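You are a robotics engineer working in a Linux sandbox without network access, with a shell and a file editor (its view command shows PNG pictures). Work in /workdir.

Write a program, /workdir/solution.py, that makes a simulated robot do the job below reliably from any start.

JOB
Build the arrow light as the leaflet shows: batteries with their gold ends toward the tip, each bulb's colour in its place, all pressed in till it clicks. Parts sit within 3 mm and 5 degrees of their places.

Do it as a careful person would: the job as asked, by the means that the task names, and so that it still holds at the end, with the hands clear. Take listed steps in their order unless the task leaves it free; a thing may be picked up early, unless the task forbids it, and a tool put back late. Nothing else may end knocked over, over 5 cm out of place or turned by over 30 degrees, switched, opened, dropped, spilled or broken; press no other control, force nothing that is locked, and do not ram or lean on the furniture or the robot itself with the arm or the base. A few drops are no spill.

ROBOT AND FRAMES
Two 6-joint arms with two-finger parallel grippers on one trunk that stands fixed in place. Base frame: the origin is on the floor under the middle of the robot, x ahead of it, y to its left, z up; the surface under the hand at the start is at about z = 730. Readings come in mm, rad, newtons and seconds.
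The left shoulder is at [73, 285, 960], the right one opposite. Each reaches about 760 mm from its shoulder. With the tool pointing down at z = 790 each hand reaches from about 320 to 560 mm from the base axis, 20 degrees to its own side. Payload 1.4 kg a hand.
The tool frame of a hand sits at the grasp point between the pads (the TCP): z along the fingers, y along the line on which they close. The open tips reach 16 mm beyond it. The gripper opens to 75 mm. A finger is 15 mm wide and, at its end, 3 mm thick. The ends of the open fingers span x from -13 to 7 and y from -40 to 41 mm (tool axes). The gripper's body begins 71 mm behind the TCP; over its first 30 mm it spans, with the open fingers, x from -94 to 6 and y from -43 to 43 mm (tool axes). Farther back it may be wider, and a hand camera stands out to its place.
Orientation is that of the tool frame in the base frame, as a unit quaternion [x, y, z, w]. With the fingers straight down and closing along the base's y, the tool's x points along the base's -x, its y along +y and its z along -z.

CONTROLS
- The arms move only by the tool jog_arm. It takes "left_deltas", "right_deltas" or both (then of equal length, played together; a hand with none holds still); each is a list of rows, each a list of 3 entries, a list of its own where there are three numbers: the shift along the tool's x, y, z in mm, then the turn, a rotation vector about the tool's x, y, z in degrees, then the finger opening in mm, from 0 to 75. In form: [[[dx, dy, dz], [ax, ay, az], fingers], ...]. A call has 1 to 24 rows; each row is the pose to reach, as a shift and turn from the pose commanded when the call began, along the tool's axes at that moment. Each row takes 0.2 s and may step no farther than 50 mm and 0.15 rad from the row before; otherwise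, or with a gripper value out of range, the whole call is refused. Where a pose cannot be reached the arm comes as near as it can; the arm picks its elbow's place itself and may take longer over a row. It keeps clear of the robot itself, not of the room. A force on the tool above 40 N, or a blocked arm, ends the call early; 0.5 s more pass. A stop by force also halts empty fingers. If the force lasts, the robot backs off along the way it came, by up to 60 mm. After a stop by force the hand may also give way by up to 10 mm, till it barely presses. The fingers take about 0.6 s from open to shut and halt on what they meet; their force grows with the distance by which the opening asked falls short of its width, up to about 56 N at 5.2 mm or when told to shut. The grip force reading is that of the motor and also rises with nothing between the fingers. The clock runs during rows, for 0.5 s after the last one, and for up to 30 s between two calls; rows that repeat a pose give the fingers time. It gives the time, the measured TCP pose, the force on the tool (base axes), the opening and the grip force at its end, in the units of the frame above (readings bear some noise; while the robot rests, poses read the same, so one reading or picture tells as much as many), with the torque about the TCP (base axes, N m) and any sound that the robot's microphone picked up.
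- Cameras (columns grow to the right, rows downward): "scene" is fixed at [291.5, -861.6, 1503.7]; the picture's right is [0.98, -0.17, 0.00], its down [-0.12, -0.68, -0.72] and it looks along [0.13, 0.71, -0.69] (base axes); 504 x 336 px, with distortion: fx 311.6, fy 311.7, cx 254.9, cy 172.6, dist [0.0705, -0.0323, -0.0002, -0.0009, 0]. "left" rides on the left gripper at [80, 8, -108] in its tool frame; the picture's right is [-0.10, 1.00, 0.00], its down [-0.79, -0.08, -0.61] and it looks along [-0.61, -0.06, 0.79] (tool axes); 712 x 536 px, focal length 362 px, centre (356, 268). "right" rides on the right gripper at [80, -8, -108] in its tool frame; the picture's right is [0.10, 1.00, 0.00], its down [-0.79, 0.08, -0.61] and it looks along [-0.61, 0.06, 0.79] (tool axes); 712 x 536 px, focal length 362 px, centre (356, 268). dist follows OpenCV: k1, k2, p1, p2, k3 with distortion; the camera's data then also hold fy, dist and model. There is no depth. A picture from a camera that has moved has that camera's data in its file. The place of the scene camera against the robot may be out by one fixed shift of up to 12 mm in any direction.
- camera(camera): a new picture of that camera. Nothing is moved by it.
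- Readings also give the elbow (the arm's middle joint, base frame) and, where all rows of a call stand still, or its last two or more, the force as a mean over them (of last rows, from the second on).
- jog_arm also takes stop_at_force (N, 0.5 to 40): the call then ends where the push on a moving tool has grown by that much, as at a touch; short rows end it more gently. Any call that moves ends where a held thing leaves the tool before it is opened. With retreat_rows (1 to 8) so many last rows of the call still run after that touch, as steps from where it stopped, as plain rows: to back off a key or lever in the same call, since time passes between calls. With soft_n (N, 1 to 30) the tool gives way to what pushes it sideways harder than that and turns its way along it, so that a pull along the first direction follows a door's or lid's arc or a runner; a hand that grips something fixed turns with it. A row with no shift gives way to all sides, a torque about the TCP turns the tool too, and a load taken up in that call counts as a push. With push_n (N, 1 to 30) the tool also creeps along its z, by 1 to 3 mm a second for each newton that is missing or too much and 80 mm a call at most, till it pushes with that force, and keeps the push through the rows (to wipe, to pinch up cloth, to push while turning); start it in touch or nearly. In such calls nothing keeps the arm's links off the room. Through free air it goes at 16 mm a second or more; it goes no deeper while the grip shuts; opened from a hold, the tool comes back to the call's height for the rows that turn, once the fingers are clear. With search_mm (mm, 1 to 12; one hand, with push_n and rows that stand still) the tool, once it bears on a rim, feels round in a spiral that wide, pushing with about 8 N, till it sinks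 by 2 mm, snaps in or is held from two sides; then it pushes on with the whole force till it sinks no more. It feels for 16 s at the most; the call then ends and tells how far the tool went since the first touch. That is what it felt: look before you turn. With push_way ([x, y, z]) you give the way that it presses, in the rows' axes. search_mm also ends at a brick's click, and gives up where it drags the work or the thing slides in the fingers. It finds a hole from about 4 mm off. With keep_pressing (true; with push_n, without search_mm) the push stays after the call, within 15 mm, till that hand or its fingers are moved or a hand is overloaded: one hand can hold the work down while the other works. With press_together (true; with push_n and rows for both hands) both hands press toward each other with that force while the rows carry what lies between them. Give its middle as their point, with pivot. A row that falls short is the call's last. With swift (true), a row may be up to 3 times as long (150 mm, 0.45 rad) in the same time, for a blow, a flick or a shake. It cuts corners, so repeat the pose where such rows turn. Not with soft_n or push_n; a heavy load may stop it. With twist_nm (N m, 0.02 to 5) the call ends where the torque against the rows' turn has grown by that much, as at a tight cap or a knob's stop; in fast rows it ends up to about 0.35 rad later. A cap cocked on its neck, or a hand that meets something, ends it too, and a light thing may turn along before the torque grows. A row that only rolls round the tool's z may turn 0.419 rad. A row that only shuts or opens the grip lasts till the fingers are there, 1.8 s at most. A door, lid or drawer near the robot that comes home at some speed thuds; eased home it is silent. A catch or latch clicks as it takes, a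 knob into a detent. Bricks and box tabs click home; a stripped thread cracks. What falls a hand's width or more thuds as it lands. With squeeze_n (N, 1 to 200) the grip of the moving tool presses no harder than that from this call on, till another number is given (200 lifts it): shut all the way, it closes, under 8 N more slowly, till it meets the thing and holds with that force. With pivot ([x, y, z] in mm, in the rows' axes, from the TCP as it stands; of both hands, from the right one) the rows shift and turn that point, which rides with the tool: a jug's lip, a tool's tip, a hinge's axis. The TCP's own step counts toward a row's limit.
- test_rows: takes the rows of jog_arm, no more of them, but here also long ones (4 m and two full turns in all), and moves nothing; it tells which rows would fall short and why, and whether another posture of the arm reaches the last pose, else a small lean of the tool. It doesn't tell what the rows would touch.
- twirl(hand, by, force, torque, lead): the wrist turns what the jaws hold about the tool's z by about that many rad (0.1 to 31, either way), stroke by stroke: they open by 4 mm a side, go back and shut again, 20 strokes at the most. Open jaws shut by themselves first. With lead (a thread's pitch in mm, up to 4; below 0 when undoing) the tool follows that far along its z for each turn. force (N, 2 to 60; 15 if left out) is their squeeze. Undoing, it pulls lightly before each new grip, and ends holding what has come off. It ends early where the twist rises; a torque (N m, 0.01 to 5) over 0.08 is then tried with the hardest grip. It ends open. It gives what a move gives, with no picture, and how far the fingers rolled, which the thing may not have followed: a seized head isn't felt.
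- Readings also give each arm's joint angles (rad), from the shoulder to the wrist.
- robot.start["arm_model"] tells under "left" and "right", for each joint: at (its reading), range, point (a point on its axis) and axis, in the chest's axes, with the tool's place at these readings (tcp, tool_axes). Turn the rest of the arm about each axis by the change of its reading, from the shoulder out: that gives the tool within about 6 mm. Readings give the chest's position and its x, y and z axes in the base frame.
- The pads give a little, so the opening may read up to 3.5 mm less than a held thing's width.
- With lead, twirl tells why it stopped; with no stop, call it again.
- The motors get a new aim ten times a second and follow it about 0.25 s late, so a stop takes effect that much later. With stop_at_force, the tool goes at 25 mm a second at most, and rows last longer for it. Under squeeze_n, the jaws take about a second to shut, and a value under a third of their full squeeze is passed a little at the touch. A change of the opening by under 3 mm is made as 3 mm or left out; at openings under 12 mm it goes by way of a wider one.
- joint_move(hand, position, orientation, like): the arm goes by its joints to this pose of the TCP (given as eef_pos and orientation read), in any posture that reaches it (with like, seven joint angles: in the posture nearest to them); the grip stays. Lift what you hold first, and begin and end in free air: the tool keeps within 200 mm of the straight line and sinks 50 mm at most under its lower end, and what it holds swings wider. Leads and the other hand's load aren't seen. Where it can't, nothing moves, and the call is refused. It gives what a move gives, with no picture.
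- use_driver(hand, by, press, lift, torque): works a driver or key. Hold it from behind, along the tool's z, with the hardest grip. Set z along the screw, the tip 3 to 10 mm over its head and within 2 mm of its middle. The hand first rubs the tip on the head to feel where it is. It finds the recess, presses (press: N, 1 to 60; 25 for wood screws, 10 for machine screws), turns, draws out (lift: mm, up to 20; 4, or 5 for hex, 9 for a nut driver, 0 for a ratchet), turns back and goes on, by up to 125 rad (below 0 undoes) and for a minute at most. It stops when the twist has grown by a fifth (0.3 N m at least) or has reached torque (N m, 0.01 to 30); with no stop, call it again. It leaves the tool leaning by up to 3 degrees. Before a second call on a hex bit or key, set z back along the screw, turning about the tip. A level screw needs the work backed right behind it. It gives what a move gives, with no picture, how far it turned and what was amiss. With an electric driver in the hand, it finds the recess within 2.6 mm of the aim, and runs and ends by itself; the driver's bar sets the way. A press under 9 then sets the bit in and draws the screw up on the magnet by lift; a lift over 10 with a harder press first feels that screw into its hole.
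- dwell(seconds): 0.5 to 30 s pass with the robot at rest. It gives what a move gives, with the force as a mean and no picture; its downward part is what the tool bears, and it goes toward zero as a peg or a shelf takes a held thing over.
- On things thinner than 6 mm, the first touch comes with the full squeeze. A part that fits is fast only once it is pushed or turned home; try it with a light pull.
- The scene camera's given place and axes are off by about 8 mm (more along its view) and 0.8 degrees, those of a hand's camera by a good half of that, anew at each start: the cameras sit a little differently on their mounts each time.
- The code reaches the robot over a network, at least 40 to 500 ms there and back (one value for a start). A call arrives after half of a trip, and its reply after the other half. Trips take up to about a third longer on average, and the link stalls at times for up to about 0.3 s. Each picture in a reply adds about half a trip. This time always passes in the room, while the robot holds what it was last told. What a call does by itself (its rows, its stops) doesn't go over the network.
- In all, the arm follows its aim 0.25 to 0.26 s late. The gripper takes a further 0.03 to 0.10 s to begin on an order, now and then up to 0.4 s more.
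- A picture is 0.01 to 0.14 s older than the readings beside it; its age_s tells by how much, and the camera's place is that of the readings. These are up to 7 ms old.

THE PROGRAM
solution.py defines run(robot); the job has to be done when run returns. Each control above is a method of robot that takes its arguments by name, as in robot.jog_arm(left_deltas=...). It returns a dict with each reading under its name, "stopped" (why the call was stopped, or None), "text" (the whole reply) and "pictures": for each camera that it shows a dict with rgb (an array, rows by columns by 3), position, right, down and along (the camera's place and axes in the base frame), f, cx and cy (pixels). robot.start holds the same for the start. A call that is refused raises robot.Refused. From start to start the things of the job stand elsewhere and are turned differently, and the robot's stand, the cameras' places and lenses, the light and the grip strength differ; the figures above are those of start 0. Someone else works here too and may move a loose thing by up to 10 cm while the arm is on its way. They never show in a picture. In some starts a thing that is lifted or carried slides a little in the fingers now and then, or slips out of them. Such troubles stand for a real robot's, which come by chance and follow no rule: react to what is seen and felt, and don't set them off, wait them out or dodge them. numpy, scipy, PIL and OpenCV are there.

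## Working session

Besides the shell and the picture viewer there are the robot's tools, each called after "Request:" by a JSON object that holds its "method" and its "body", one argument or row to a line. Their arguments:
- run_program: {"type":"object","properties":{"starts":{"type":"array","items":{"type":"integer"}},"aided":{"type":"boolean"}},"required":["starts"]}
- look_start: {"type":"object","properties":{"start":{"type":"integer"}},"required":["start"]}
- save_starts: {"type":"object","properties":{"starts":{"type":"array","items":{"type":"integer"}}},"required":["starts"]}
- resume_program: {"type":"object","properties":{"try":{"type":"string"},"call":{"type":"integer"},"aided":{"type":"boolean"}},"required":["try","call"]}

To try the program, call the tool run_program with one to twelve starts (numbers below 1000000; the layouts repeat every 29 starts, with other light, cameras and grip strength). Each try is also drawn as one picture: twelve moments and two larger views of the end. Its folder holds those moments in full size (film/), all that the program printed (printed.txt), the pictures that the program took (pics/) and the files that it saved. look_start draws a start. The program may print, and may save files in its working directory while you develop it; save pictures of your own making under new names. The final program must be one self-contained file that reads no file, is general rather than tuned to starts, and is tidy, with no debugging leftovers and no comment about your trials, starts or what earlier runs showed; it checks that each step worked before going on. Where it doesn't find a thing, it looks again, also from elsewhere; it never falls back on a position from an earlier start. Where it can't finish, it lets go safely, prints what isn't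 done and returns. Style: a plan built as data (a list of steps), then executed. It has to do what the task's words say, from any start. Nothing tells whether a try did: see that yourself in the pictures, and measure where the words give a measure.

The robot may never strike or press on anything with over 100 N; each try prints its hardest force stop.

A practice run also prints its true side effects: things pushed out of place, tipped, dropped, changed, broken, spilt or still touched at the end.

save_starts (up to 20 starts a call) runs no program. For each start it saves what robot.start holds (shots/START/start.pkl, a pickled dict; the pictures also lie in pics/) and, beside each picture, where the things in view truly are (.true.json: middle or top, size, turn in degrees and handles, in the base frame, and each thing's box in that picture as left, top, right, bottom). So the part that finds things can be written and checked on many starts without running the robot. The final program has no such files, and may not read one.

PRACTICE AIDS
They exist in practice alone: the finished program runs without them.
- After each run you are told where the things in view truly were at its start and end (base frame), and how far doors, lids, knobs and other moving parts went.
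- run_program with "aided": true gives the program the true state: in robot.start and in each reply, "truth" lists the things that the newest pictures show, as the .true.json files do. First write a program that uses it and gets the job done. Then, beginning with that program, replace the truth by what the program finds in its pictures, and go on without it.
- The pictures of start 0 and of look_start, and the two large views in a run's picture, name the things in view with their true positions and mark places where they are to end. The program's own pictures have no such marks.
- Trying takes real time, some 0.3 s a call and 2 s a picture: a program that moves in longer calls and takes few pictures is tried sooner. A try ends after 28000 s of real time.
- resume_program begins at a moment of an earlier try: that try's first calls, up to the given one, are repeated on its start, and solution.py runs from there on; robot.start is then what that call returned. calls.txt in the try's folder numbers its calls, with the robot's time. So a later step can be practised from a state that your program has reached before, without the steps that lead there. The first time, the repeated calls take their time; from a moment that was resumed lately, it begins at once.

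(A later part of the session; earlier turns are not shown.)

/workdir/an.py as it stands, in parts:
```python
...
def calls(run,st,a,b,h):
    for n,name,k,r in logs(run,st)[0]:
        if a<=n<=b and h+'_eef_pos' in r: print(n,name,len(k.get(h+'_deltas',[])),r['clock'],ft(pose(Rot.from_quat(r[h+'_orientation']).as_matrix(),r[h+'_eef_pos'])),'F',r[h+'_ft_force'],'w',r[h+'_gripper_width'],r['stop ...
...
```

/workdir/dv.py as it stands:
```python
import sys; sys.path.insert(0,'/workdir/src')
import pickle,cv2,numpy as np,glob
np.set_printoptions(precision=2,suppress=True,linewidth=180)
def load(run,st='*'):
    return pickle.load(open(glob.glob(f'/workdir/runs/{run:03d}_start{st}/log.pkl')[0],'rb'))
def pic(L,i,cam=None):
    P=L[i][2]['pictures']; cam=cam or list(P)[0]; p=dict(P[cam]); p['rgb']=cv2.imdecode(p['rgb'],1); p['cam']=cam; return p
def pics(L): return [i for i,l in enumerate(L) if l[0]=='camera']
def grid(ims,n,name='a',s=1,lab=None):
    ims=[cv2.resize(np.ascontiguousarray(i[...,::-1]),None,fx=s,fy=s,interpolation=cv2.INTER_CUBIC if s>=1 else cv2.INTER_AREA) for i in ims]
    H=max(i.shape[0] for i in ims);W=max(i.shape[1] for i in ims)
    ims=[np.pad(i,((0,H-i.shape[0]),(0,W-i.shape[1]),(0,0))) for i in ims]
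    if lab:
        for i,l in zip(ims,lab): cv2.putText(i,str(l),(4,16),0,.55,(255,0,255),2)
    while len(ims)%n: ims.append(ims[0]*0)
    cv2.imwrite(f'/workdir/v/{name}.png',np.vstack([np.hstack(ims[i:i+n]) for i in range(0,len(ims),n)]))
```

```bash
cd /workdir && cat > t13.py <<'E'
exec(open('an.py').read())
calls(27,0,364,376,'right');print();calls(27,2,274,279,'right');calls(27,2,460,465,'right');calls(27,2,506,511,'right')
print();calls(27,2,281,288,'right')
E
OMP_NUM_THREADS=1 python3 t13.py; grep -A8 ' 364  ' runs/027_start0/trace.txt | cut -c1-220;  grep -A60 '== 6 ' runs/027_start2/trace.txt | cut -c1-200 | tail -48 | grep -v ' look '
```

```text
365 jog_arm 24 867.8 [ 229.2 -239.1  848.2] lean6 roll1 yaw23 F [0.3, 0.4, -0.2] w 42.0  
366 joint_move 0 869.6 [ 277.1 -227.   849.1] lean-1 roll7 yaw-81 F [-0.3, 1.4, 1.0] w 42.0  
367 jog_arm 4 871.4 [ 275.5 -227.9  798.4] lean-2 roll6 yaw-86 F [0.5, 0.5, 1.1] w 42.0  
368 joint_move 0 872.7 [ 276.8 -228.4  798.4] lean-2 roll6 yaw-86 F [-0.6, 0.1, 1.0] w 42.0  
370 jog_arm 5 875.6 [ 275.6 -232.9  776.9] lean-1 roll6 yaw-86 F [-0.5, 1.3, 0.9] w 42.0  
371 jog_arm 7 878.0 [ 274.6 -232.1  753.9] lean-2 roll6 yaw-86 F [0.5, -0.3, 0.6] w 42.0  
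372 jog_arm 4 880.1 [ 275.1 -231.9  753.6] lean-2 roll6 yaw-86 F [-0.3, 0.4, 4.6] w 13.3  
373 jog_arm 4 882.2 [ 275.1 -232.3  753.5] lean-2 roll6 yaw-86 F [0.0, 0.5, 0.9] w 21.2  
374 jog_arm 8 884.8 [ 272.5 -231.8  791.4] lean-2 roll6 yaw-86 F [-0.1, -0.4, -2.4] w 21.2  
375 jog_arm 9 887.6 [ 294.5 -289.6  881.2] lean-13 roll5 yaw-81 F [-2.0, 1.8, 0.3] w 21.2  
376 joint_move 0 888.9 [ 293.5 -289.3  880.9] lean-13 roll5 yaw-81 F [-0.8, 1.0, -0.6] w 21.2  

274 jog_arm 16 586.0 [ 638.8 -238.4  793.5] lean27 roll2 yaw14 F [0.2, -0.1, 1.5] w 38.1  
275 joint_move 0 587.0 [ 639.3 -238.2  793.4] lean27 roll2 yaw14 F [0.7, -0.2, 1.5] w 38.1  
277 jog_arm 6 589.6 [ 639.2 -235.9  775. ] lean27 roll2 yaw14 F [0.6, -1.0, -0.2] w 38.1  
278 jog_arm 9 592.3 [ 639.2 -235.9  751.3] lean27 roll2 yaw14 F [1.2, 1.1, 0.6] w 38.1  
279 jog_arm 7 594.5 [ 634.  -236.7  772. ] lean26 roll3 yaw14 F [0.6, 1.5, -1.5] w 38.1  
460 jog_arm 17 942.9 [ 279.4 -329.3  798.7] lean-41 roll-9 yaw-111 F [0.8, 0.5, 0.3] w 38.4  
461 joint_move 0 943.9 [ 279.7 -329.7  798.2] lean-41 roll-9 yaw-110 F [0.0, 0.3, 0.7] w 38.4  
463 jog_arm 5 946.3 [ 283.4 -334.9  775.2] lean-40 roll-8 yaw-104 F [-0.7, 0.0, 1.0] w 38.4  
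464 jog_arm 7 948.5 [ 282.  -333.6  758.7] lean-41 roll-8 yaw-104 F [-3.1, 0.9, 9.6] w 38.1  
465 jog_arm 8 950.9 [ 280.1 -331.7  792.2] lean-41 roll-9 yaw-105 F [0.4, -0.9, -0.6] w 38.4  
506 jog_arm 15 1020.8 [ 637.2 -119.7  793.5] lean34 roll1 yaw-4 F [-0.3, 0.4, 2.0] w 38.1  
507 joint_move 0 1021.8 [ 637.6 -119.5  793.6] lean35 roll1 yaw-4 F [0.6, 0.3, 0.5] w 38.1  
509 jog_arm 6 1024.5 [ 633.7 -118.4  770.6] lean34 roll1 yaw-4 F [-0.2, -1.1, 0.6] w 38.1  
510 jog_arm 8 1026.9 [ 636.9 -117.8  751.9] lean34 roll1 yaw-4 F [-0.6, -0.5, 1.2] w 38.1  
511 jog_arm 8 1029.3 [ 632.3 -119.8  772.2] lean33 roll1 yaw-4 F [0.4, -1.5, -0.8] w 38.1  

281 joint_move 0 599.5 [ 491.3 -536.8  824.3] lean2 roll4 yaw60 F [2.5, -1.2, -0.6] w 38.1  
283 jog_arm 24 606.0 [ 494.2 -544.2  808. ] lean7 roll-1 yaw-84 F [-0.1, -1.0, 0.8] w 38.1  
284 jog_arm 2 607.2 [ 496.7 -545.9  794.5] lean7 roll-0 yaw-84 F [0.2, -0.2, 0.4] w 38.1  
285 joint_move 0 608.2 [ 496.8 -546.   793.7] lean7 roll-0 yaw-84 F [-1.3, 0.6, 0.3] w 38.1  
287 jog_arm 5 610.6 [ 497.3 -549.1  773.8] lean7 roll0 yaw-82 F [1.4, 0.7, 0.9] w 38.1  
288 jog_arm 8 613.1 [ 498.7 -550.3  753.5] lean8 roll1 yaw-82 F [-0.1, -0.7, 1.1] w 38.1  
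 364   863 look r ['case'] (421.1,-64.5,-167.6) err[4.1 1.5 0. ] dyaw0.4
 364   863 inspect plaque [ 281.3 -249.7  736.9] ax[-0.15, 0.99, -0.0] flat=True s92 err[ 2.3  2.3 -0.1] dyaw-0.6
 365   868    # right hand out of reach, approached as far as the arm can: row 13 (row 13: the arm would meet the robot's body; short by 3.0 mm and 0.157 rad)
 369   873 look r [] 
 369   873 close_on right plaque [ 277.9 -252.3  735.4] ax[-0.15, 0.99, 0.0] flat=True s92 err[-1.1 -0.3 -1.6] dyaw-0.2 tool [ 274.8 -232.6  745.5] lean0 roll0 yaw-81 cost 2.6 hold (18, 0, 0) 28
 372   880 FAILED the plaque is not in the fingers ['attempt:2076', 'fetch:1944', 'pick_up:1899', 'new:2176', 'close_on:1688', 'check_grip:1700']
 372   880 recover held True width 13.3
 372   880 drop_it 
 377   889 look r ['board'] 
 380   895 look r ['case'] (419.5,-65.7,-167.7) err[2.5 0.3 0. ] dyaw0.3
 291   618 feel w24.5 [1.8 0.3 9.2] z[-1.0, 0.02, -0.07] x[-0.07, 0.02, 1.0] err[-2.  -3.8  3.5]
 291   618 set_aside 
 295   626 feel w24.5 [2.1 0.3 9.1] z[-1.0, 0.02, -0.05] x[-0.05, 0.04, 1.0] err[-1.1  0.1 -0.2]
 299   635 set_aside red [ 280.  -330.   742.9] ax[-0.17, -0.95, 0.26] flat=False s1000
 302   638 inspect red [ 266.3 -323.7  742.2] ax[-0.5, -0.82, 0.26] flat=True s26 err[ 0.8  0.8 -1.1]
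 306   650 close_on right red [ 265.  -324.6  743. ] ax[-0.41, -0.87, 0.26] flat=True s26 err[-1.4  0.3 -0.3] tool [ 264.3 -325.9  749.2] lean-5 roll0 yaw65 cost 0.4 hold (0, 0, 0) 25.7
 310   659 close_on width 24.5 G [-3.8 -0.   4.6] z[0.99, 0.0, -0.17] x[0.17, -0.0, 0.99]
 311   659 feel w24.5 [-4.   0.   4.4] z[0.99, 0.01, -0.17] x[0.17, 0.02, 0.99] err[-2.1  1.   0.2]
 311   659 set_aside 
 315   671 feel w24.5 [-4.5  0.3  5. ] z[0.99, 0.02, -0.17] x[0.17, 0.02, 0.99] err[-0.8 -0.1 -1.3]
 319   680 set_aside red [ 280.  -330.   742.9] ax[-0.17, 0.95, 0.26] flat=False s1000
 322   684 inspect red [ 281.7 -329.5  742.4] ax[-0.14, 0.96, 0.26] flat=True s32 err[-0.1  0.9 -1. ]
 326   696 close_on right red [ 281.7 -329.2  743.4] ax[-0.16, 0.95, 0.26] flat=True s32 err[0.1 1.2 0. ] tool [ 281.5 -328.2  749.6] lean-28 roll0 yaw100 cost 3.8 hold (0, 0, 0) 25.7
 330   705 close_on width 24.2 G [-1.2  0.   5.6] z[-0.73, -0.0, -0.68] x[-0.68, 0.0, 0.73]
 331   705 feel w24.2 [-2.5  0.2  5.7] z[-0.75, 0.0, -0.66] x[-0.66, -0.01, 0.75] err[-0.7  1.  -0.2]
 334   712 feel w24.2 [-2.7  0.4  5.7] z[-0.76, 0.02, -0.65] x[-0.65, -0.0, 0.76] err[ 1.2  2.9 -0.4]
 334   712 lower [248.1   8.8 792.2] lean50 roll1 yaw95
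 336   717 height_over 10.7 F[1.3 0.1 1.9]
 337   718 height_over 4.2 F[-0.4  0.6  0.3]
 338   720 height_over 1.9 F[-0.9 -0.2  4.4]
 338   720 height_over 1.9 F[-0.9 -0.2  4.4]
 339   721 height_over 1.6 F[-0.6 -0.8  1.5]
 339   721 lower True h1.6 off[1.3 2.8]
 341   726 press_home hard False
 344   730 shows True err[-0.1 -0.6 -1.5]
 347   736 height_over 2.6 F[ 0.  -0.3  5.2]
 348   737 height_over 3.8 F[-0.4 -0.7 11.6]
 349   739 height_over 3.8 F[ 1.6 -0.3 16.3]
 350   740 height_over 4.5 F[ 0.7 -0.1 21.6]
 351   742 height_over 4.7 F[ 0.2  0.  25.9]
 352   743 height_over 3.4 F[-0.3 -0.2 29. ]
 353   744 height_over 1.4 F[-1.4  0.3 30.7]
 355   748 press_home clicked False
 355   748 press_home hard True
 358   750 shows True err[-0.2 -0.3 -1.5]
 361   756 height_over 1.9 F[0.1 1.3 4.1]
 362   758 height_over 3.8 F[ 0.4 -0.4 13.3]
```

```bash
cd /workdir; cat b.sh cfg.py; wc -l src/*.py; cat src/kin.py src/cal.py
```

```text
#!/bin/bash
cd /workdir; for f in kin vis shapes cal arm see parts plan job; do [ -f src/$f.py ] && { cat src/$f.py; echo; echo; }; done > solution.py
cat src/dev.py $@ >> solution.py; python3 -m py_compile solution.py
last=99
   212 src/arm.py
   128 src/cal.py
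   108 src/dev.py
   648 src/job.py
   136 src/kin.py
   249 src/parts.py
   153 src/plan.py
   157 src/see.py
   118 src/shapes.py
   295 src/vis.py
  2204 total
"""Builds the arrow light: case, batteries, face, knob, plaque and bulbs, in the leaflet's order.

Lengths are in mm. A pose is a 4x4 matrix in the base frame; many functions also take stacks of poses.
"""
import copy
import itertools
from collections import namedtuple

import cv2
import numpy as np
from scipy.spatial.transform import Rotation as Rot

# ---------------------------------------------------------------- poses and kinematics

UP = np.array([0., 0, 1])
SIDE = {'left': 1, 'right': -1}
LIM = np.array([[-2.583, 3.019], [-1.536, 2.059], [0.035, 3.054], [-1.536, 1.536], [0.035, 3.107], [-2.059, 2.059]])


def unit(v):
    v = np.asarray(v, float)
    return v / np.maximum(np.linalg.norm(v, axis=-1, keepdims=True), 1e-9)


def rotm(v):
    return cv2.Rodrigues(np.asarray(v, float).reshape(3, 1))[0]


def about(axis, degrees):
    angle, i, j = np.radians(degrees), (axis + 1) % 3, (axis + 2) % 3
    R = np.zeros(np.shape(angle) + (3, 3))
    R[..., axis, axis], R[..., i, i], R[..., j, j] = 1, np.cos(angle), np.cos(angle)
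    R[..., j, i], R[..., i, j] = np.sin(angle), -np.sin(angle)
    return R


def rx(degrees):
    return about(0, degrees)


def ry(degrees):
    return about(1, degrees)


def rz(degrees):
    return about(2, degrees)


def down(yaw=0, lean=0, roll=0):
    """The fingers point down and lean toward yaw; the camera is on the side away from yaw."""
    return rz(yaw) @ ry(180 - lean) @ rx(roll)


def onto(a, b):
    """The least turn that takes the direction a to b."""
    axis = np.cross(a, b)
    return rotm(unit(axis) * np.arctan2(np.linalg.norm(axis), np.dot(a, b)))


def heading(v):
    return np.degrees(np.arctan2(v[1], v[0]))


def pose(R=np.eye(3), p=(0, 0, 0)):
    T = np.zeros((np.shape(R)[:-2] or np.shape(p)[:-1]) + (4, 4))
    T[..., :3, :3], T[..., :3, 3], T[..., 3, 3] = R, p, 1
    return T


def turn(R, v):
    return (R @ np.asarray(v, float)[..., None])[..., 0]


def inv(T):
    R = np.swapaxes(T[..., :3, :3], -1, -2)
    return pose(R, -turn(R, T[..., :3, 3]))


def apply(T, X):
    X = np.asarray(X, float) @ np.swapaxes(T[..., :3, :3], -1, -2)
    return X + (T[:3, 3] if T.ndim == 2 else T[..., None, :3, 3])


def raised(T, height):
    return pose(T[..., :3, :3], T[..., :3, 3] + height * UP)


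def pinned(R, point, X):
    """The pose, turned by R, whose own point lies at X."""
    return pose(R, X - turn(R, point))


def nudge(T, x):
    """T after a small turn x[:3] and shift x[3:] in its own frame."""
    return T @ pose(rotm(x[:3]), x[3:])


def gap(T, U):
    """The small turn and shift in T's frame that lead from T to U."""
    D = inv(T) @ U
    return np.r_[Rot.from_matrix(D[:3, :3]).as_rotvec(), D[:3, 3]]


def combinations(*choices):
    """One array for each choice, together running through all their combinations."""
    return np.array(list(itertools.product(*choices)), float).T


def fk(hand, q, jacobian=False):
    """The tool's pose at the joint angles q."""
    s = SIDE[hand]
    points = np.array([[x, 300. * s, z] for x, z in [(60, 919), (80, 960), (80, 1224), (20, 1469), (20, 1543), (20, 1543)]])
    axes = np.array([[0, 0, -s], [0, 1, 0], [0, 1, 0], [0, 1, 0], [-s, 0, 0], [0, 1, 0.]])
    R, p = np.eye(3), np.zeros(3)
    for point, axis, angle in zip(points, axes, q):
        point_now, axis_now = R @ point + p, R @ axis
        R = R @ rotm(axis * angle)
        p = point_now - R @ point
        point[:], axis[:] = point_now, axis_now
    T = pose(R, p) @ pose(rx(90 * s), [64, 133.7 * s, 1543])
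    return (T, np.vstack([np.cross(axes, T[:3, 3] - points).T, axes.T])) if jacobian else T


def ik(hand, T):
    """The joint angles, elbow up, that put the tool at T."""
    s, upper, fore = SIDE[hand], 264., np.hypot(60, 245)
    wrist = T[..., :3, 3] - T[..., :3, :3] @ [44, 0, 166.3] - [60, 300 * s, 960]
    swing = np.arctan2(wrist[..., 1], wrist[..., 0])
    R = rz(-np.degrees(swing)) @ T[..., :3, :3]
    pitch, bend = np.arctan2(R[..., 0, 2], R[..., 2, 2]) % (2 * np.pi), np.arccos(np.clip(-s * R[..., 1, 2], -1, 1))
    out, high = np.hypot(wrist[..., 0], wrist[..., 1]) - 20 - 74 * np.sin(pitch), wrist[..., 2] - 74 * np.cos(pitch)
    fold = np.arccos(np.clip((out ** 2 + high ** 2 - upper ** 2 - fore ** 2) / (2 * upper * fore), -1, 1))
    shoulder = np.arctan2(out, high) - np.arctan2(fore * np.sin(fold), upper + fore * np.cos(fold))
    elbow = fold + np.arctan2(60, 245)
    x = turn(rx(s * np.degrees(bend)) @ ry(-np.degrees(pitch)), R[..., 0])
    return np.stack([-s * swing, shoulder, elbow, pitch - shoulder - elbow, bend, np.arctan2(-x[..., 2], x[..., 0])], -1)
# ---------------------------------------------------------------- self-calibration

TABLE = 730.
MOUNT = {'left': pose(rotm(np.radians([-28.45, -31.35, 91.75])), [79.4, 7.9, -108.2]),
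         'right': pose(rotm(np.radians([-30.56, -27.71, 81.07])), [79.7, -7.9, -106.8])}
FINGER_BACK = [(6.3, 15.5), (-4.5, 15.5), (-9.9, 10), (-14.3, 5), (-18.3, 0), (-23.5, -8), (-28.5, -18), (-31.8, -28), (-36, -40)]
FINGER_THICK = [(2.85, 14), (4.4, 5), (6.1, -5), (7.5, -12), (10.6, -20), (13.9, -28), (17.5, -36)]


def finger_shape(opening):
    shape = Shape()
    for s in (-1, 1):
        y = s * opening / 2
        for a, b in zip(FINGER_BACK[:6], FINGER_BACK[1:]):
            shape.line((a[0], y, a[1]), (b[0], y, b[1]), (0, -s, 0), GREY, 1.5)
        for a, b in zip(FINGER_THICK[:5], FINGER_THICK[1:]):
            shape.line((6.3, y + s * a[0], a[1]), (6.3, y + s * b[0], b[1]), (0, s, 0), GREY, 1.5)
        shape.line((6.3, y + s * .6, 15.1), (6.3, y + s * 2.2, 15.1), (0, 0, 1), GREY, .4)
    return shape


def finger_mask(view, mount, opening, margin):
    """True where the picture is free of the gripper."""
    mask = np.ones(view.mask.shape, np.uint8)
    polygons = [[(8, y, -60) for y in (-75, 75)] + [(8, y, -104) for y in (75, -75)]]
    for s in (-1, 1):
        y = s * opening / 2
        outer = [(6.3, y + s * t, z) for t, z in [(2.5, 15.5)] + FINGER_THICK + [(26, -50), (30, -62)]]
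        polygons.append(outer + [(-45, y, -62)] + [(x, y, z) for x, z in FINGER_BACK[::-1]])
        polygons.append(outer + [(6.3, y, -62), (6.3, y, 15.5)])
    for polygon in polygons:
        cv2.fillPoly(mask, [np.round(view.pixels(apply(inv(mount), polygon))).astype(np.int32)], 0)
    mask[470:] = 0
    return cv2.erode(mask, cv2.getStructuringElement(cv2.MORPH_ELLIPSE, (2 * margin + 1,) * 2)) > 0


class Calibration:
    """A Kalman filter over each arm's errors and the places of the large flat things.

    An arm has fixed joint offsets, a slack that renews itself as the arm travels, an error of its
    camera's mount and a shift of its base. A thing has a turn about the vertical and a place."""

    SLACK = np.radians([.28, .21, .28, .42, .35, .35])
    SIZE = 51

    def __init__(self):
        self.at = {'left': 0, 'right': 21, 'case': 42, 'face': 45, 'board': 48}
        arm = np.r_[np.radians([.7, .7, .7, 3., 1.5, 2.5]), self.SLACK, np.radians([.35] * 3), 3.5, 3.5, 6., 2.5, 2., 2.]
        self.x, self.P = np.zeros(self.SIZE), np.diag(np.r_[arm, arm, np.ones(9)] ** 2)
        self.lever = {hand: fk(hand, ik(hand, pose(down(), [400, 300 * s, 800])), True)[1][:3] for hand, s in SIDE.items()}
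        self.height, self.last = {}, {}

    def errors(self, hand, x=None):
        return (self.x if x is None else x)[self.at[hand]:self.at[hand] + 21]

    def offset(self, hand, x=None):
        return self.errors(hand, x)[:6] + self.errors(hand, x)[6:12]

    def shift(self, hand, x=None):
        """The readings are about right in place for a hand straight ahead, whatever the offsets."""
        return pose(np.eye(3), self.errors(hand, x)[18:] - self.lever[hand] @ self.errors(hand, x)[:6])

    def mount(self, hand, x=None):
        return nudge(MOUNT[hand], self.errors(hand, x)[12:18])

    def tool(self, hand, q, x=None):
        return self.shift(hand, x) @ fk(hand, q + self.offset(hand, x))

    def camera(self, hand, q, x=None):
        return self.tool(hand, q, x) @ self.mount(hand, x)

    def thing(self, name, x=None):
        x, i = self.x if x is None else x, self.at[name]
        return pose(rotm([0, 0, x[i]]), [x[i + 1], x[i + 2], self.height[name]])

    def place(self, name, T, turn=10., shift=30.):
        """Starts a thing's estimate anew."""
        s = slice(self.at[name], self.at[name] + 3)
        self.height[name] = T[2, 3]
        self.x[s] = np.arctan2(T[1, 0], T[0, 0]), T[0, 3], T[1, 3]
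        self.P[s], self.P[:, s] = 0, 0
        self.P[s, s] = np.diag([np.radians(turn), shift, shift]) ** 2

    def loosen(self, name, turn, shift):
        """Allows that the thing was nudged."""
        s = slice(self.at[name], self.at[name] + 3)
        self.P[s, s] += np.diag([np.radians(turn), shift, shift]) ** 2

    def travel(self, hand, q):
        s = slice(self.at[hand] + 6, self.at[hand] + 12)
        keep = .95 * np.exp(-np.linalg.norm(q - self.last.get(hand, q)) / .7)
        self.last[hand] = q
        self.x[s] *= keep
        self.P[s] *= keep
        self.P[:, s] *= keep
        self.P[s, s] += np.diag(self.SLACK ** 2) * (1 - keep ** 2)

    def linear(self, model, hand, name, x):
        T, J = model(x), np.zeros((6, self.SIZE))
        used = list(range(self.at[hand], self.at[hand] + 21)) + (list(range(self.at[name], self.at[name] + 3)) if name else [])
        for i in used:
            J[:, i] = gap(T, model(x + 1e-5 * np.eye(self.SIZE)[i])) / 1e-5
        return T, J

    def learn(self, model, hand, name, seen, told, gate=np.inf):
        """Takes in that model(x) was seen as seen, with the inverse covariance told."""
        noise = np.linalg.inv(told + spread(30, 200)) * 4 + np.linalg.inv(spread(.03, .1))
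        x = self.x
        for _ in range(3):
            T, J = self.linear(model, hand, name, x)
            miss = gap(T, seen) + J @ (x - self.x)
            S = J @ self.P @ J.T + noise
            gain = np.linalg.solve(S, J @ self.P).T
            x = self.x + gain @ miss
        surprise = miss @ np.linalg.solve(S, miss)
        if surprise > gate:
            return False
        self.x, self.P = x, self.P - gain @ S @ gain.T
        self.P = (self.P + self.P.T) / 2
        return True

    def sighting(self, hand, q, name):
        return lambda x: inv(self.camera(hand, q, x)) @ self.thing(name, x)

    def doubt(self, hand, q, T, turn, shift):
        """The inverse covariance with which a camera expects a thing that lies flat somewhere near T."""
        J = self.linear(lambda x: inv(self.camera(hand, q, x)) @ T, hand, None, self.x)[1]
        return np.linalg.inv(J @ self.P @ J.T + np.linalg.inv(spread([.1, .1, turn], [shift, shift, .3])))
```

```bash
cd /workdir; cat src/vis.py src/shapes.py
```

```text
# ---------------------------------------------------------------- pictures and outline fitting

def ring(r, z, n=32, at=(0, 0)):
    a = (np.arange(n) + .5) * 2 * np.pi / n
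    return np.c_[at[0] + r * np.cos(a), at[1] + r * np.sin(a), np.full(n, float(z))]


def inset(poly, d):
    """The counter-clockwise polygon with every side moved inward by d."""
    t = unit(np.roll(poly, -1, 0) - poly)
    n = np.c_[-t[:, 1], t[:, 0]]
    m = np.roll(n, 1, 0)
    return poly + d * (n + m) / (1 + (n * m).sum(1, keepdims=True))


def at_height(poly, z):
    return np.c_[poly, np.full(len(poly), float(z))]


class Shape:
    """Edge samples of a rigid thing, with the convex solids that may hide them.

    Each sample has a point, a tangent, a direction toward the side on which its colour channel is
    the higher one (zero where that depends on the light) and the channel's number."""

    def __init__(self):
        self.rows = np.zeros((0, 10))
        self.planes, self.blocks = np.zeros((0, 14, 4)), []

    def line(self, a, b, side, channel, step=5.):
        a, b = np.array(a, float), np.array(b, float)
        n = max(1, int(round(np.linalg.norm(b - a) / step)))
        P = a + (b - a) * ((np.arange(n) + .5) / n)[:, None]
        self.rows = np.vstack([self.rows, np.c_[P, np.tile(np.r_[unit(b - a), side, channel], (n, 1))]])

    def outline(self, poly, z, inward, channel, step=5.):
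        P = at_height(poly, z)
        for a, b in zip(P, np.roll(P, -1, 0)):
            self.line(a, b, inward * np.cross([0, 0, 1], unit(b - a)), channel, step)

    def circle(self, at, r, z, inward, channel, n=16):
        out = ring(1, 0, n)
        self.rows = np.vstack([self.rows, np.c_[ring(r, z, n, at), np.cross([0, 0, 1], out), -inward * out, np.full(n, channel)]])

    def prism(self, poly, z0, z1):
        t = unit(np.roll(poly, -1, 0) - poly)
        n = np.c_[t[:, 1], -t[:, 0], np.zeros(len(t))]
        planes = np.vstack([np.c_[n, (n[:, :2] * poly).sum(1)], [0, 0, -1, -z0]] + [[0, 0, 1, z1]] * (13 - len(t)))
        self.planes = np.concatenate([self.planes, planes[None]])
        self.blocks.append(at_height(poly, z1))

    def post(self, at, r, z0, z1):
        self.prism(ring(r, 0, 12, at)[:, :2], z0, z1)

    def wall(self, poly, thick, z0, z1):
        inner = inset(poly, thick)
        for i in range(len(poly)):
            self.prism(np.array([poly[i - 1], poly[i], inner[i], inner[i - 1]]), z0, z1)

    def hidden(self, P, eye):
        """Which of the points are behind a solid, seen from eye (all in the thing's frame)."""
        if not len(self.planes) or not len(P):
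            return np.zeros(len(P), bool)
        n, d = self.planes[..., :3], self.planes[..., 3] - .25
        rate = np.einsum('mkj,nj->nmk', n, P - eye)
        t = (d - n @ eye) / np.where(np.abs(rate) < 1e-9, 1e-9, rate)
        enter = np.where(rate <= -1e-9, t, -np.inf).max(2)
        leave = np.where(rate > -1e-9, t, np.inf).min(2)
        return ((enter < leave) & (enter < 1) & (leave > 0)).any(1)

    def samples(self, view, T):
        """Visible samples as (points, normals in the picture, signed flags, channels); T: thing to camera."""
        P, t, side, channel = self.rows[:, :3], self.rows[:, 3:6], self.rows[:, 6:9], self.rows[:, 9].astype(int)
        px = view.pixels(apply(T, P))
        along = view.pixels(apply(T, P + .5 * t)) - px
        normal = unit(np.c_[-along[:, 1], along[:, 0]])
        sign = ((view.pixels(apply(T, P + .5 * side)) - px) * normal).sum(1)
        normal[sign < 0] *= -1
        ok = view.free(px) & (apply(T, P)[:, 2] > 40) & (np.linalg.norm(along, axis=1) > .1)
        ok[ok] = ~self.hidden(P[ok], inv(T)[:3, 3])
        return P[ok], normal[ok], np.abs(sign[ok]) > 1e-6, channel[ok]


class Slab:
    """The silhouette of an upright slab with that outline."""

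    def __init__(self, outline, height):
        self.outline, self.height = outline, height

    def samples(self, view, T):
        shape, eye = Shape(), inv(T)[:3, 3]
        shape.wall(self.outline, 3, 0, self.height)
        for a, b in zip(self.outline, np.roll(self.outline, -1, 0)):
            inward = np.cross([0, 0, 1], unit([*(b - a), 0]))
            z = self.height * ((eye[:2] - a) @ inward[:2] > 0)
            shape.line((*a, z), (*b, z), inward, GREY, 8.)
        return shape.samples(view, T)


GREY, TEAL, RED, YELLOW, BLUE, ANY = range(6)
TABLE_COLOUR = np.array([163., 167, 181])
COLOURS = {  # ranges of hue, saturation and value
    'red': (340, 375, .5, 1, 40, 999), 'yellow': (42, 68, .43, 1, 50, 999), 'blue': (195, 222, .45, 1, 40, 999),
    'navy': (222, 245, .33, 1, 25, 999), 'gold': (25, 48, .64, 1, 40, 999), 'teal': (150, 197, .2, 1, 25, 999),
    'pink': (335, 375, .2, 1, 60, 999), 'wood': (20, 48, .13, .6, 90, 999), 'dark': (0, 360, 0, .5, 0, 85), 'dim': (0, 360, 0, .5, 0, 122),
    'white': (0, 360, 0, .06, 140, 999)}


class View:
    """One picture, balanced so that the table has its usual colour."""

    def __init__(self, picture, white):
        self.f, self.centre = picture['f'], np.array([picture['cx'], picture['cy']]) - .5
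        self.mask = np.ones(picture['rgb'].shape[:2], bool)
        self.im = cv2.GaussianBlur(picture['rgb'].astype(np.float32), (0, 0), .7) * np.float32(TABLE_COLOUR / white)
        self.camera, self.tool, self.classes = np.eye(4), np.eye(4), None

    def colour(self, name):
        """Where the picture shows that colour."""
        if self.classes is None:
            h, s, v = cv2.cvtColor(self.im, cv2.COLOR_RGB2HSV).transpose(2, 0, 1)
            self.classes = {name: ((h - h0) % 360 <= h1 - h0) & (s >= s0) & (s <= s1) & (v >= v0) & (v <= v1)
                            for name, (h0, h1, s0, s1, v0, v1) in COLOURS.items()}
        return self.classes[name] & self.mask

    def without(self, things):
        """The view with those things, given as (blocks, pose), left out."""
        covered, rest = np.zeros(self.mask.shape, np.uint8), copy.copy(self)
        for X in (apply(inv(self.camera) @ T, block) for blocks, T in things for block in blocks):
            if X[:, 2].min() > 20:
                cv2.fillConvexPoly(covered, cv2.convexHull(np.round(np.clip(self.pixels(X), -2000, 2000)).astype(np.int32)), 1)
        rest.mask = self.mask & (cv2.dilate(covered, np.ones((7, 7), np.uint8)) == 0)
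        return rest

    def from_tool(self, mount, opening):
        """The view with the tool's frame in place of the base's."""
        view = copy.copy(self)
        view.camera, view.mask = mount, finger_mask(self, mount, opening, 3)
        return view

    def distance(self, X):
        return np.linalg.norm(X - self.camera[:3, 3])

    def sees(self, X):
        """The pixels of points of the base frame."""
        return self.pixels(apply(inv(self.camera), X))

    def on_level(self, px, z):
        """Where the pixels' rays meet the level z."""
        way = self.rays(px) @ self.camera[:3, :3].T
        return self.camera[:3, 3] + way * (z - self.camera[2, 3]) / np.minimum(way[..., 2:], -1e-3)

    def pixels(self, X):
        return X[..., :2] / np.maximum(X[..., 2:], 1.) * self.f + self.centre

    def rays(self, px):
        px = np.asarray(px, float)
        return np.concatenate([(px - self.centre) / self.f, np.ones(px.shape[:-1] + (1,))], -1)

    def free(self, px):
        h, w = self.mask.shape
        i = np.round(np.clip(px, -1, 9999)).astype(int)
        ok = (i[:, 0] > 3) & (i[:, 1] > 3) & (i[:, 0] < w - 4) & (i[:, 1] < h - 4)
        ok[ok] = self.mask[i[ok, 1], i[ok, 0]]
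        return ok

    def edges(self, px, normal, signed, channel, reach):
        """Offsets (pixels along the normals) and strengths of the best edges near px."""
        s = np.arange(-reach - 1, reach + 1.01, .5)
        tangent = np.c_[-normal[:, 1], normal[:, 0]]
        strip = 0
        for k in (-1., 0., 1.):
            at = ((px + k * tangent)[:, None] + s[None, :, None] * normal[:, None]).astype(np.float32)
            strip = strip + cv2.remap(self.im, at[..., 0], at[..., 1], cv2.INTER_LINEAR, borderMode=cv2.BORDER_REPLICATE) / 3
        slope = strip[:, 2:] - strip[:, :-2]
        mix = np.array([[.33, .34, .33], [-1, .7, .3], [1, -.6, -.4], [.4, .6, -1], [-.8, -.2, 1], [0, 0, 0]])
        g = np.einsum('nsc,nc->ns', slope, mix[channel])
        g = np.where(signed[:, None], g, np.abs(g))
        g = np.where((channel == ANY)[:, None], np.linalg.norm(slope, axis=2) / 1.5, g)
        mid, s = g[:, 1:-1], s[2:-2]
        peak = (mid >= g[:, :-2]) & (mid > g[:, 2:]) & (mid > 2.5)
        score = np.where(peak, np.minimum(np.abs(mid), 40) ** .5 * np.exp(-.5 * (s / (.8 * reach)) ** 2), 0)
        k, i = score.argmax(1), np.arange(len(px))
        a, b, c = g[i, k], g[i, k + 1], g[i, k + 2]
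        return s[k] + .25 * (a - c) / np.minimum(a - 2 * b + c, -1e-6), np.where(score[i, k] > 0, b, 0)


def edge_equations(view, shape, T, reach):
    """Normal equations for nudging T (thing to camera) onto the picture's edges, and each sample's hit."""
    P, normal, signed, channel = shape.samples(view, T)
    if len(P) < 4:
        return np.zeros((6, 6)), np.zeros(6), np.zeros(0, bool)
    X = apply(T, P)
    off, strength = view.edges(view.pixels(X), normal, signed, channel, reach)
    grad = np.c_[normal, -(normal * X[:, :2]).sum(1) / X[:, 2]] * (view.f / X[:, 2:]) @ T[:3, :3]
    J = np.c_[np.cross(P, grad), grad]
    w = np.minimum(strength / 12, 1) / (1 + (off / (.3 * reach)) ** 2) ** 2
    return (J.T * w) @ J, (J.T * w) @ off, (strength > 0) & (np.abs(off) < 1.2)


def fit(sights, shape, T, doubt, reaches=(8, 8, 5, 5, 3, 3, 2, 2)):
    """Fits a thing's pose to the edges in sights, a list of (view, pose of its camera).

    doubt is the inverse covariance of the first guess T. Gives the pose, the share and the number of
    samples that lie on edges, and what the pictures alone say as an inverse covariance."""
    first = T
    for reach in reaches:
        parts = [edge_equations(view, shape, inv(C) @ T, reach) for view, C in sights]
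        H, g = sum(p[0] for p in parts), sum(p[1] for p in parts)
        T = nudge(T, np.linalg.solve(H + doubt, 1.3 * g + doubt @ gap(T, first)))
    hits = np.concatenate([p[2] for p in parts])
    return T, hits.mean() if len(hits) else 0., int(hits.sum()), H


def spread(turn, shift):
    """Inverse covariance from the spreads of the turn (degrees) and of the shift (mm)."""
    return np.diag(np.r_[np.radians(turn) * np.ones(3), shift * np.ones(3)] ** -2.)


def outer_spread(T, turns, shifts):
    """The same for a thing at T, with the spreads given about and along the axes of T's outer frame."""
    R = np.kron(np.eye(2), T[:3, :3])
    return R.T @ spread(turns, shifts) @ R


def lathe(profile, n=32):
    return np.vstack([ring(r, z, n) for r, z in profile])


class Body:
    """A thing that is seen by its silhouette: one or two convex parts as (points, channel, sign).

    sign tells whether the channel is higher (1) or lower (-1) inside; the second part lies below
    the level z = split and the first above it."""

    def __init__(self, parts, split=0., edges=None):
        self.parts, self.split, self.edges = parts, split, edges
        self.blocks = [part[0] for part in parts]

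    def hulls(self, view, T):
        out = []
        for P, _, _ in self.parts:
            px = view.pixels(apply(T, P))
            order = cv2.convexHull(px.astype(np.float32), returnPoints=False)[:, 0]
            out.append((P[order], px[order]))
        return out

    def samples(self, view, T):
        hulls, out = self.hulls(view, T), []
        front = int(inv(T)[2, 3] < self.split)
        for k, ((P, px), (_, channel, sign)) in enumerate(zip(hulls, self.parts)):
            step = np.roll(px, -1, 0) - px
            lengths = np.maximum(np.linalg.norm(step, axis=1), 1e-9)
            ends = np.cumsum(lengths)
            s = np.linspace(0, ends[-1], int(np.clip(ends[-1] / 3, 12, 120)), endpoint=False)
            i = np.minimum(np.searchsorted(ends, s), len(P) - 1)
            Q = P[i] + (1 - (ends[i] - s) / lengths[i])[:, None] * (np.roll(P, -1, 0)[i] - P[i])
            at, inward = view.pixels(apply(T, Q)), unit(np.c_[-step[i, 1], step[i, 0]])
            ok, channels, signs = view.free(at), np.full(len(Q), channel), np.full(len(Q), sign)
            if len(hulls) > 1:
                depth = depth_inside(hulls[1 - k][1], at)
                over = (depth > 1.5) & (k == front)
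                ok &= over | (depth < -1.5)
                channels[over], signs[over] = (channel, sign) if k == 0 else (self.parts[0][1], -self.parts[0][2])
            out.append((Q[ok], (inward * np.where(signs < 0, -1, 1)[:, None])[ok], signs[ok] != 0, channels[ok]))
        if self.edges is not None:
            out.append(self.edges.samples(view, T))
        return tuple(np.concatenate(column) for column in zip(*out))

    def patch(self, view, T):
        """Where the picture should show each part."""
        image = np.zeros(view.mask.shape, np.uint8)
        layers = list(enumerate(self.hulls(view, T), 1))
        for k, (_, px) in layers[::1 if inv(T)[2, 3] < self.split else -1]:
            cv2.fillConvexPoly(image, np.round(np.clip(px, -2000, 2000) * 8).astype(np.int32), k, shift=3)
        return image


def evidence(sights, shape, T, reach=2):
    """For each visible edge sample, how well an edge in the picture bears it out (0 to 1), and its point."""
    found = []
    for view, C in sights:
        P, normal, signed, channel = shape.samples(view, inv(C) @ T)
        if len(P):
            off, strength = view.edges(view.pixels(apply(inv(C) @ T, P)), normal, signed, channel, reach)
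            found.append(np.c_[np.minimum(strength / 14, 1) * np.exp(-(off / reach) ** 2), P])
    found = np.vstack(found) if found else np.zeros((0, 4))
    return found[:, 0], found[:, 1:]


def depth_inside(hull, px):
    """How far the pixels are inside a convex polygon (below zero outside)."""
    step = unit(np.roll(hull, -1, 0) - hull)
    inward = np.c_[-step[:, 1], step[:, 0]]
    return (px @ inward.T - (hull * inward).sum(1)).min(1)
# ---------------------------------------------------------------- the kit (mm; x toward the arrow's tip)

ARROW = np.array([[-142.5, -55], [27.5, -55], [27.5, -100], [142.5, 0], [27.5, 100], [27.5, 55], [-142.5, 55]])
SOCKETS = [(u, v) for u in (-114.5, -64.5, -14.5) for v in (33, -33)] + [(49.5, 52), (49.5, -52), (105.5, 0)]
CRADLES = [(-93.5, 0), (-35.5, 0)]
SHAFT = (52.5, 0)
PEGS = [(-99.5, 0), (-29.5, 0)]
HOLDERS = [(-110 + 55 * i, -80) for i in range(5)] + [(-82.5 + 55 * i, -28) for i in range(4)]
CASE_RIM, SOCKET_TOP, FACE_PLATE, FACE_RIM, BOARD_TOP, HOLDER_TOP = 34., 42., 4., 18., 9., 23.6


def oblong(at, half_x, half_y):
    return np.array(at) + np.array([[-1, -1], [1, -1], [1, 1], [-1, 1]]) * [half_x, half_y]


def add_sockets(shape):
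    for at in SOCKETS:
        shape.circle(at, 6., SOCKET_TOP - .55, -1, GREY)
        shape.circle(at, 9.55, SOCKET_TOP, 1, GREY)
        shape.post(at, 9.5, 0, SOCKET_TOP - .6)


def add_face(shape, z):
    shape.wall(ARROW, 3, z, z + FACE_RIM)
    shape.prism(ARROW[[0, 1, 5, 6]], z, z + FACE_PLATE)
    shape.prism(ARROW[2:5], z, z + FACE_PLATE)
    shape.outline(ARROW, z + FACE_RIM, 1, TEAL)
    shape.outline(inset(ARROW, 3), z + FACE_RIM, -1, GREY)
    shape.outline(ARROW, z, 1, TEAL)


def case_shape():
    shape = Shape()
    shape.wall(ARROW, 3, 0, CASE_RIM)
    shape.outline(ARROW, CASE_RIM, 0, GREY)
    shape.outline(inset(ARROW, 3), CASE_RIM, -1, GREY)
    shape.outline(ARROW, .8, -1, GREY)
    add_sockets(shape)
    shape.circle(SHAFT, 8, 38.3, 1, GREY)
    shape.post(SHAFT, 8, 0, 38)
    shape.blocks += [ring(3, 48, 8, SHAFT), at_height(ARROW[[0, 1, 5, 6]], 10)]
    shape.blocks += [at_height(oblong((u + du, dv), 3, 1.5), 21.4) for u, _ in CRADLES for du in (-13, 13) for dv in (-9.2, 9.2)]
    return shape


def face_shape():
    shape = Shape()
    add_face(shape, 0)
    for at in SOCKETS:
        shape.circle(at, 10.1, FACE_PLATE, -1, TEAL)
    shape.circle(SHAFT, 8.55, FACE_PLATE, -1, TEAL)
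    return shape


def closed_shape():
    shape = Shape()
    add_face(shape, CASE_RIM)
    shape.wall(ARROW, 3, 0, CASE_RIM)
    shape.outline(ARROW, .8, -1, GREY)
    add_sockets(shape)
    return shape


def board_shape():
    shape = Shape()
    shape.outline(oblong((0, 0), 145, 110), BOARD_TOP, 1, YELLOW, 7.)
    for at in HOLDERS:
        shape.circle(at, 6.3, HOLDER_TOP, -1, GREY)
        shape.circle(at, 10.9, HOLDER_TOP, 0, GREY)
        shape.post(at, 10.9, 0, HOLDER_TOP - .2)
    shape.blocks += [at_height(oblong((0, 0), 145, 110), BOARD_TOP)] + [ring(3.5, 16, 8, (u, 30)) for u in (50, 120)]
    shape.blocks += [at_height(oblong((u, 30), 16, 11), 20) for u in (-100, -25)]
    return shape


GLOBE = [(5.6, -14), (8.1, -12.9), (10.3, -11), (12, -7.4), (12.75, -4), (12.85, 0), (12.65, 4), (11.8, 7.4),
         (10.1, 10.2), (7.9, 12.3), (5, 13.7), (.5, 14.5)]
STEM = [(4.4, -32.5), (5.6, -31.3), (5.6, -14)]
BATTERY = [(7, -25), (7, 24)]
KNOB = [(10.55, -10), (10.55, 7), (9.7, 9.6)]
LETTERS = [(-34.5, -7.5, -34.5, 7.5, 1.6), (-21.9, -7.5, -18, 3, 1.55), (-10.4, -7.5, -14.2, 3, 1.55), (-5.05, -7.5, -5.05, 7.5, 1.6),
           (5.6, -7.5, 1.9, -1.8, 1.55), (9, 6.55, 21, 6.55, 1.25), (15.1, -7.5, 15.1, 5, 1.6), (29.4, -7.5, 29.4, -1.5, 1.6),
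           (27.7, 2, 24.3, 7.3, 1.5), (31.1, 2, 34.5, 7.3, 1.5), (-32.5, 6.55, -27.5, 6.55, 1.25), (-3, 6.55, 2, 6.55, 1.25)]


def plaque_shape():
    shape = Shape()
    for s in (-1, 1):
        shape.line((-47, 14 * s, 7), (47, 14 * s, 7), (0, 0, 0), ANY, 4.)
        shape.line((52 * s, -9, 7), (52 * s, 9, 7), (0, 0, 0), ANY, 2.)
        for x0, y0, x1, y1, half in LETTERS:
            side = s * np.cross([0, 0, 1], unit([x1 - x0, y1 - y0, 0]))
            shape.line((x0, y0, 7) - half * side, (x1, y1, 7) - half * side, side, RED, 2.)
    shape.blocks = [np.vstack([at_height(oblong((x, 0), 13, 14), z) for z in (-7, 7)]) for x in (-39, -13, 13, 39)]
    return shape


def knob_shape():
    top = Shape()
    top.circle((0, 0), 7.3, 10, 1, GREY, 24)
    top.post((0, 0), 9.7, -10, 9.9)
    return Body([(lathe(KNOB), GREY, -1)], edges=top)


COLOUR_CHANNEL = {'red': RED, 'yellow': YELLOW, 'blue': BLUE}
SHAPES = {'battery': Body([(lathe([(7, 10), BATTERY[1]]), YELLOW, 1), (lathe([BATTERY[0], (7, 10)]), BLUE, 1)], 10),
          'face': face_shape(), 'plaque': plaque_shape(), 'knob': knob_shape(),
          **{kind: Body([(lathe(GLOBE), channel, 1), (lathe(STEM), ANY, 0)], -14) for kind, channel in COLOUR_CHANNEL.items()}}
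GLOBES = {kind: Body([(lathe(GLOBE), channel, 1)]) for kind, channel in COLOUR_CHANNEL.items()}
FACE_BOARD = [at_height(oblong((0, 0), 155, 115), BOARD_TOP), at_height(oblong((0, 0), 125, 50), 21)]
CASE_FOOT = at_height(np.vstack([a + np.outer(np.linspace(0, 1, 14), b - a) * size + a * (size - 1)
                                 for a, b in zip(ARROW, np.roll(ARROW, -1, 0)) for size in (1, .66, .33)]), 3)
ROUND = ('battery', 'knob', *COLOUR_CHANNEL)
LYING = {'battery': pose(ry(90), (0, 0, 7)), 'plaque': pose(p=(0, 0, 7)), 'knob': pose(p=(0, 0, 10)),
         **{kind: pose(ry(75), (0, 0, 12.9)) for kind in COLOUR_CHANNEL}}
FEET = {'battery': [(0, 0, z) for z in (0, -12, 12, -23, 23)], 'knob': [(0, 0, 0)],
        'plaque': [(0, 0, 0)] + [(x, y, 0) for x in (-48, -24, 0, 24, 48) for y in (-11, 11)],
        **{kind: [(0, 0, z) for z in (0, -18, -24, -30)] for kind in COLOUR_CHANNEL}}
```

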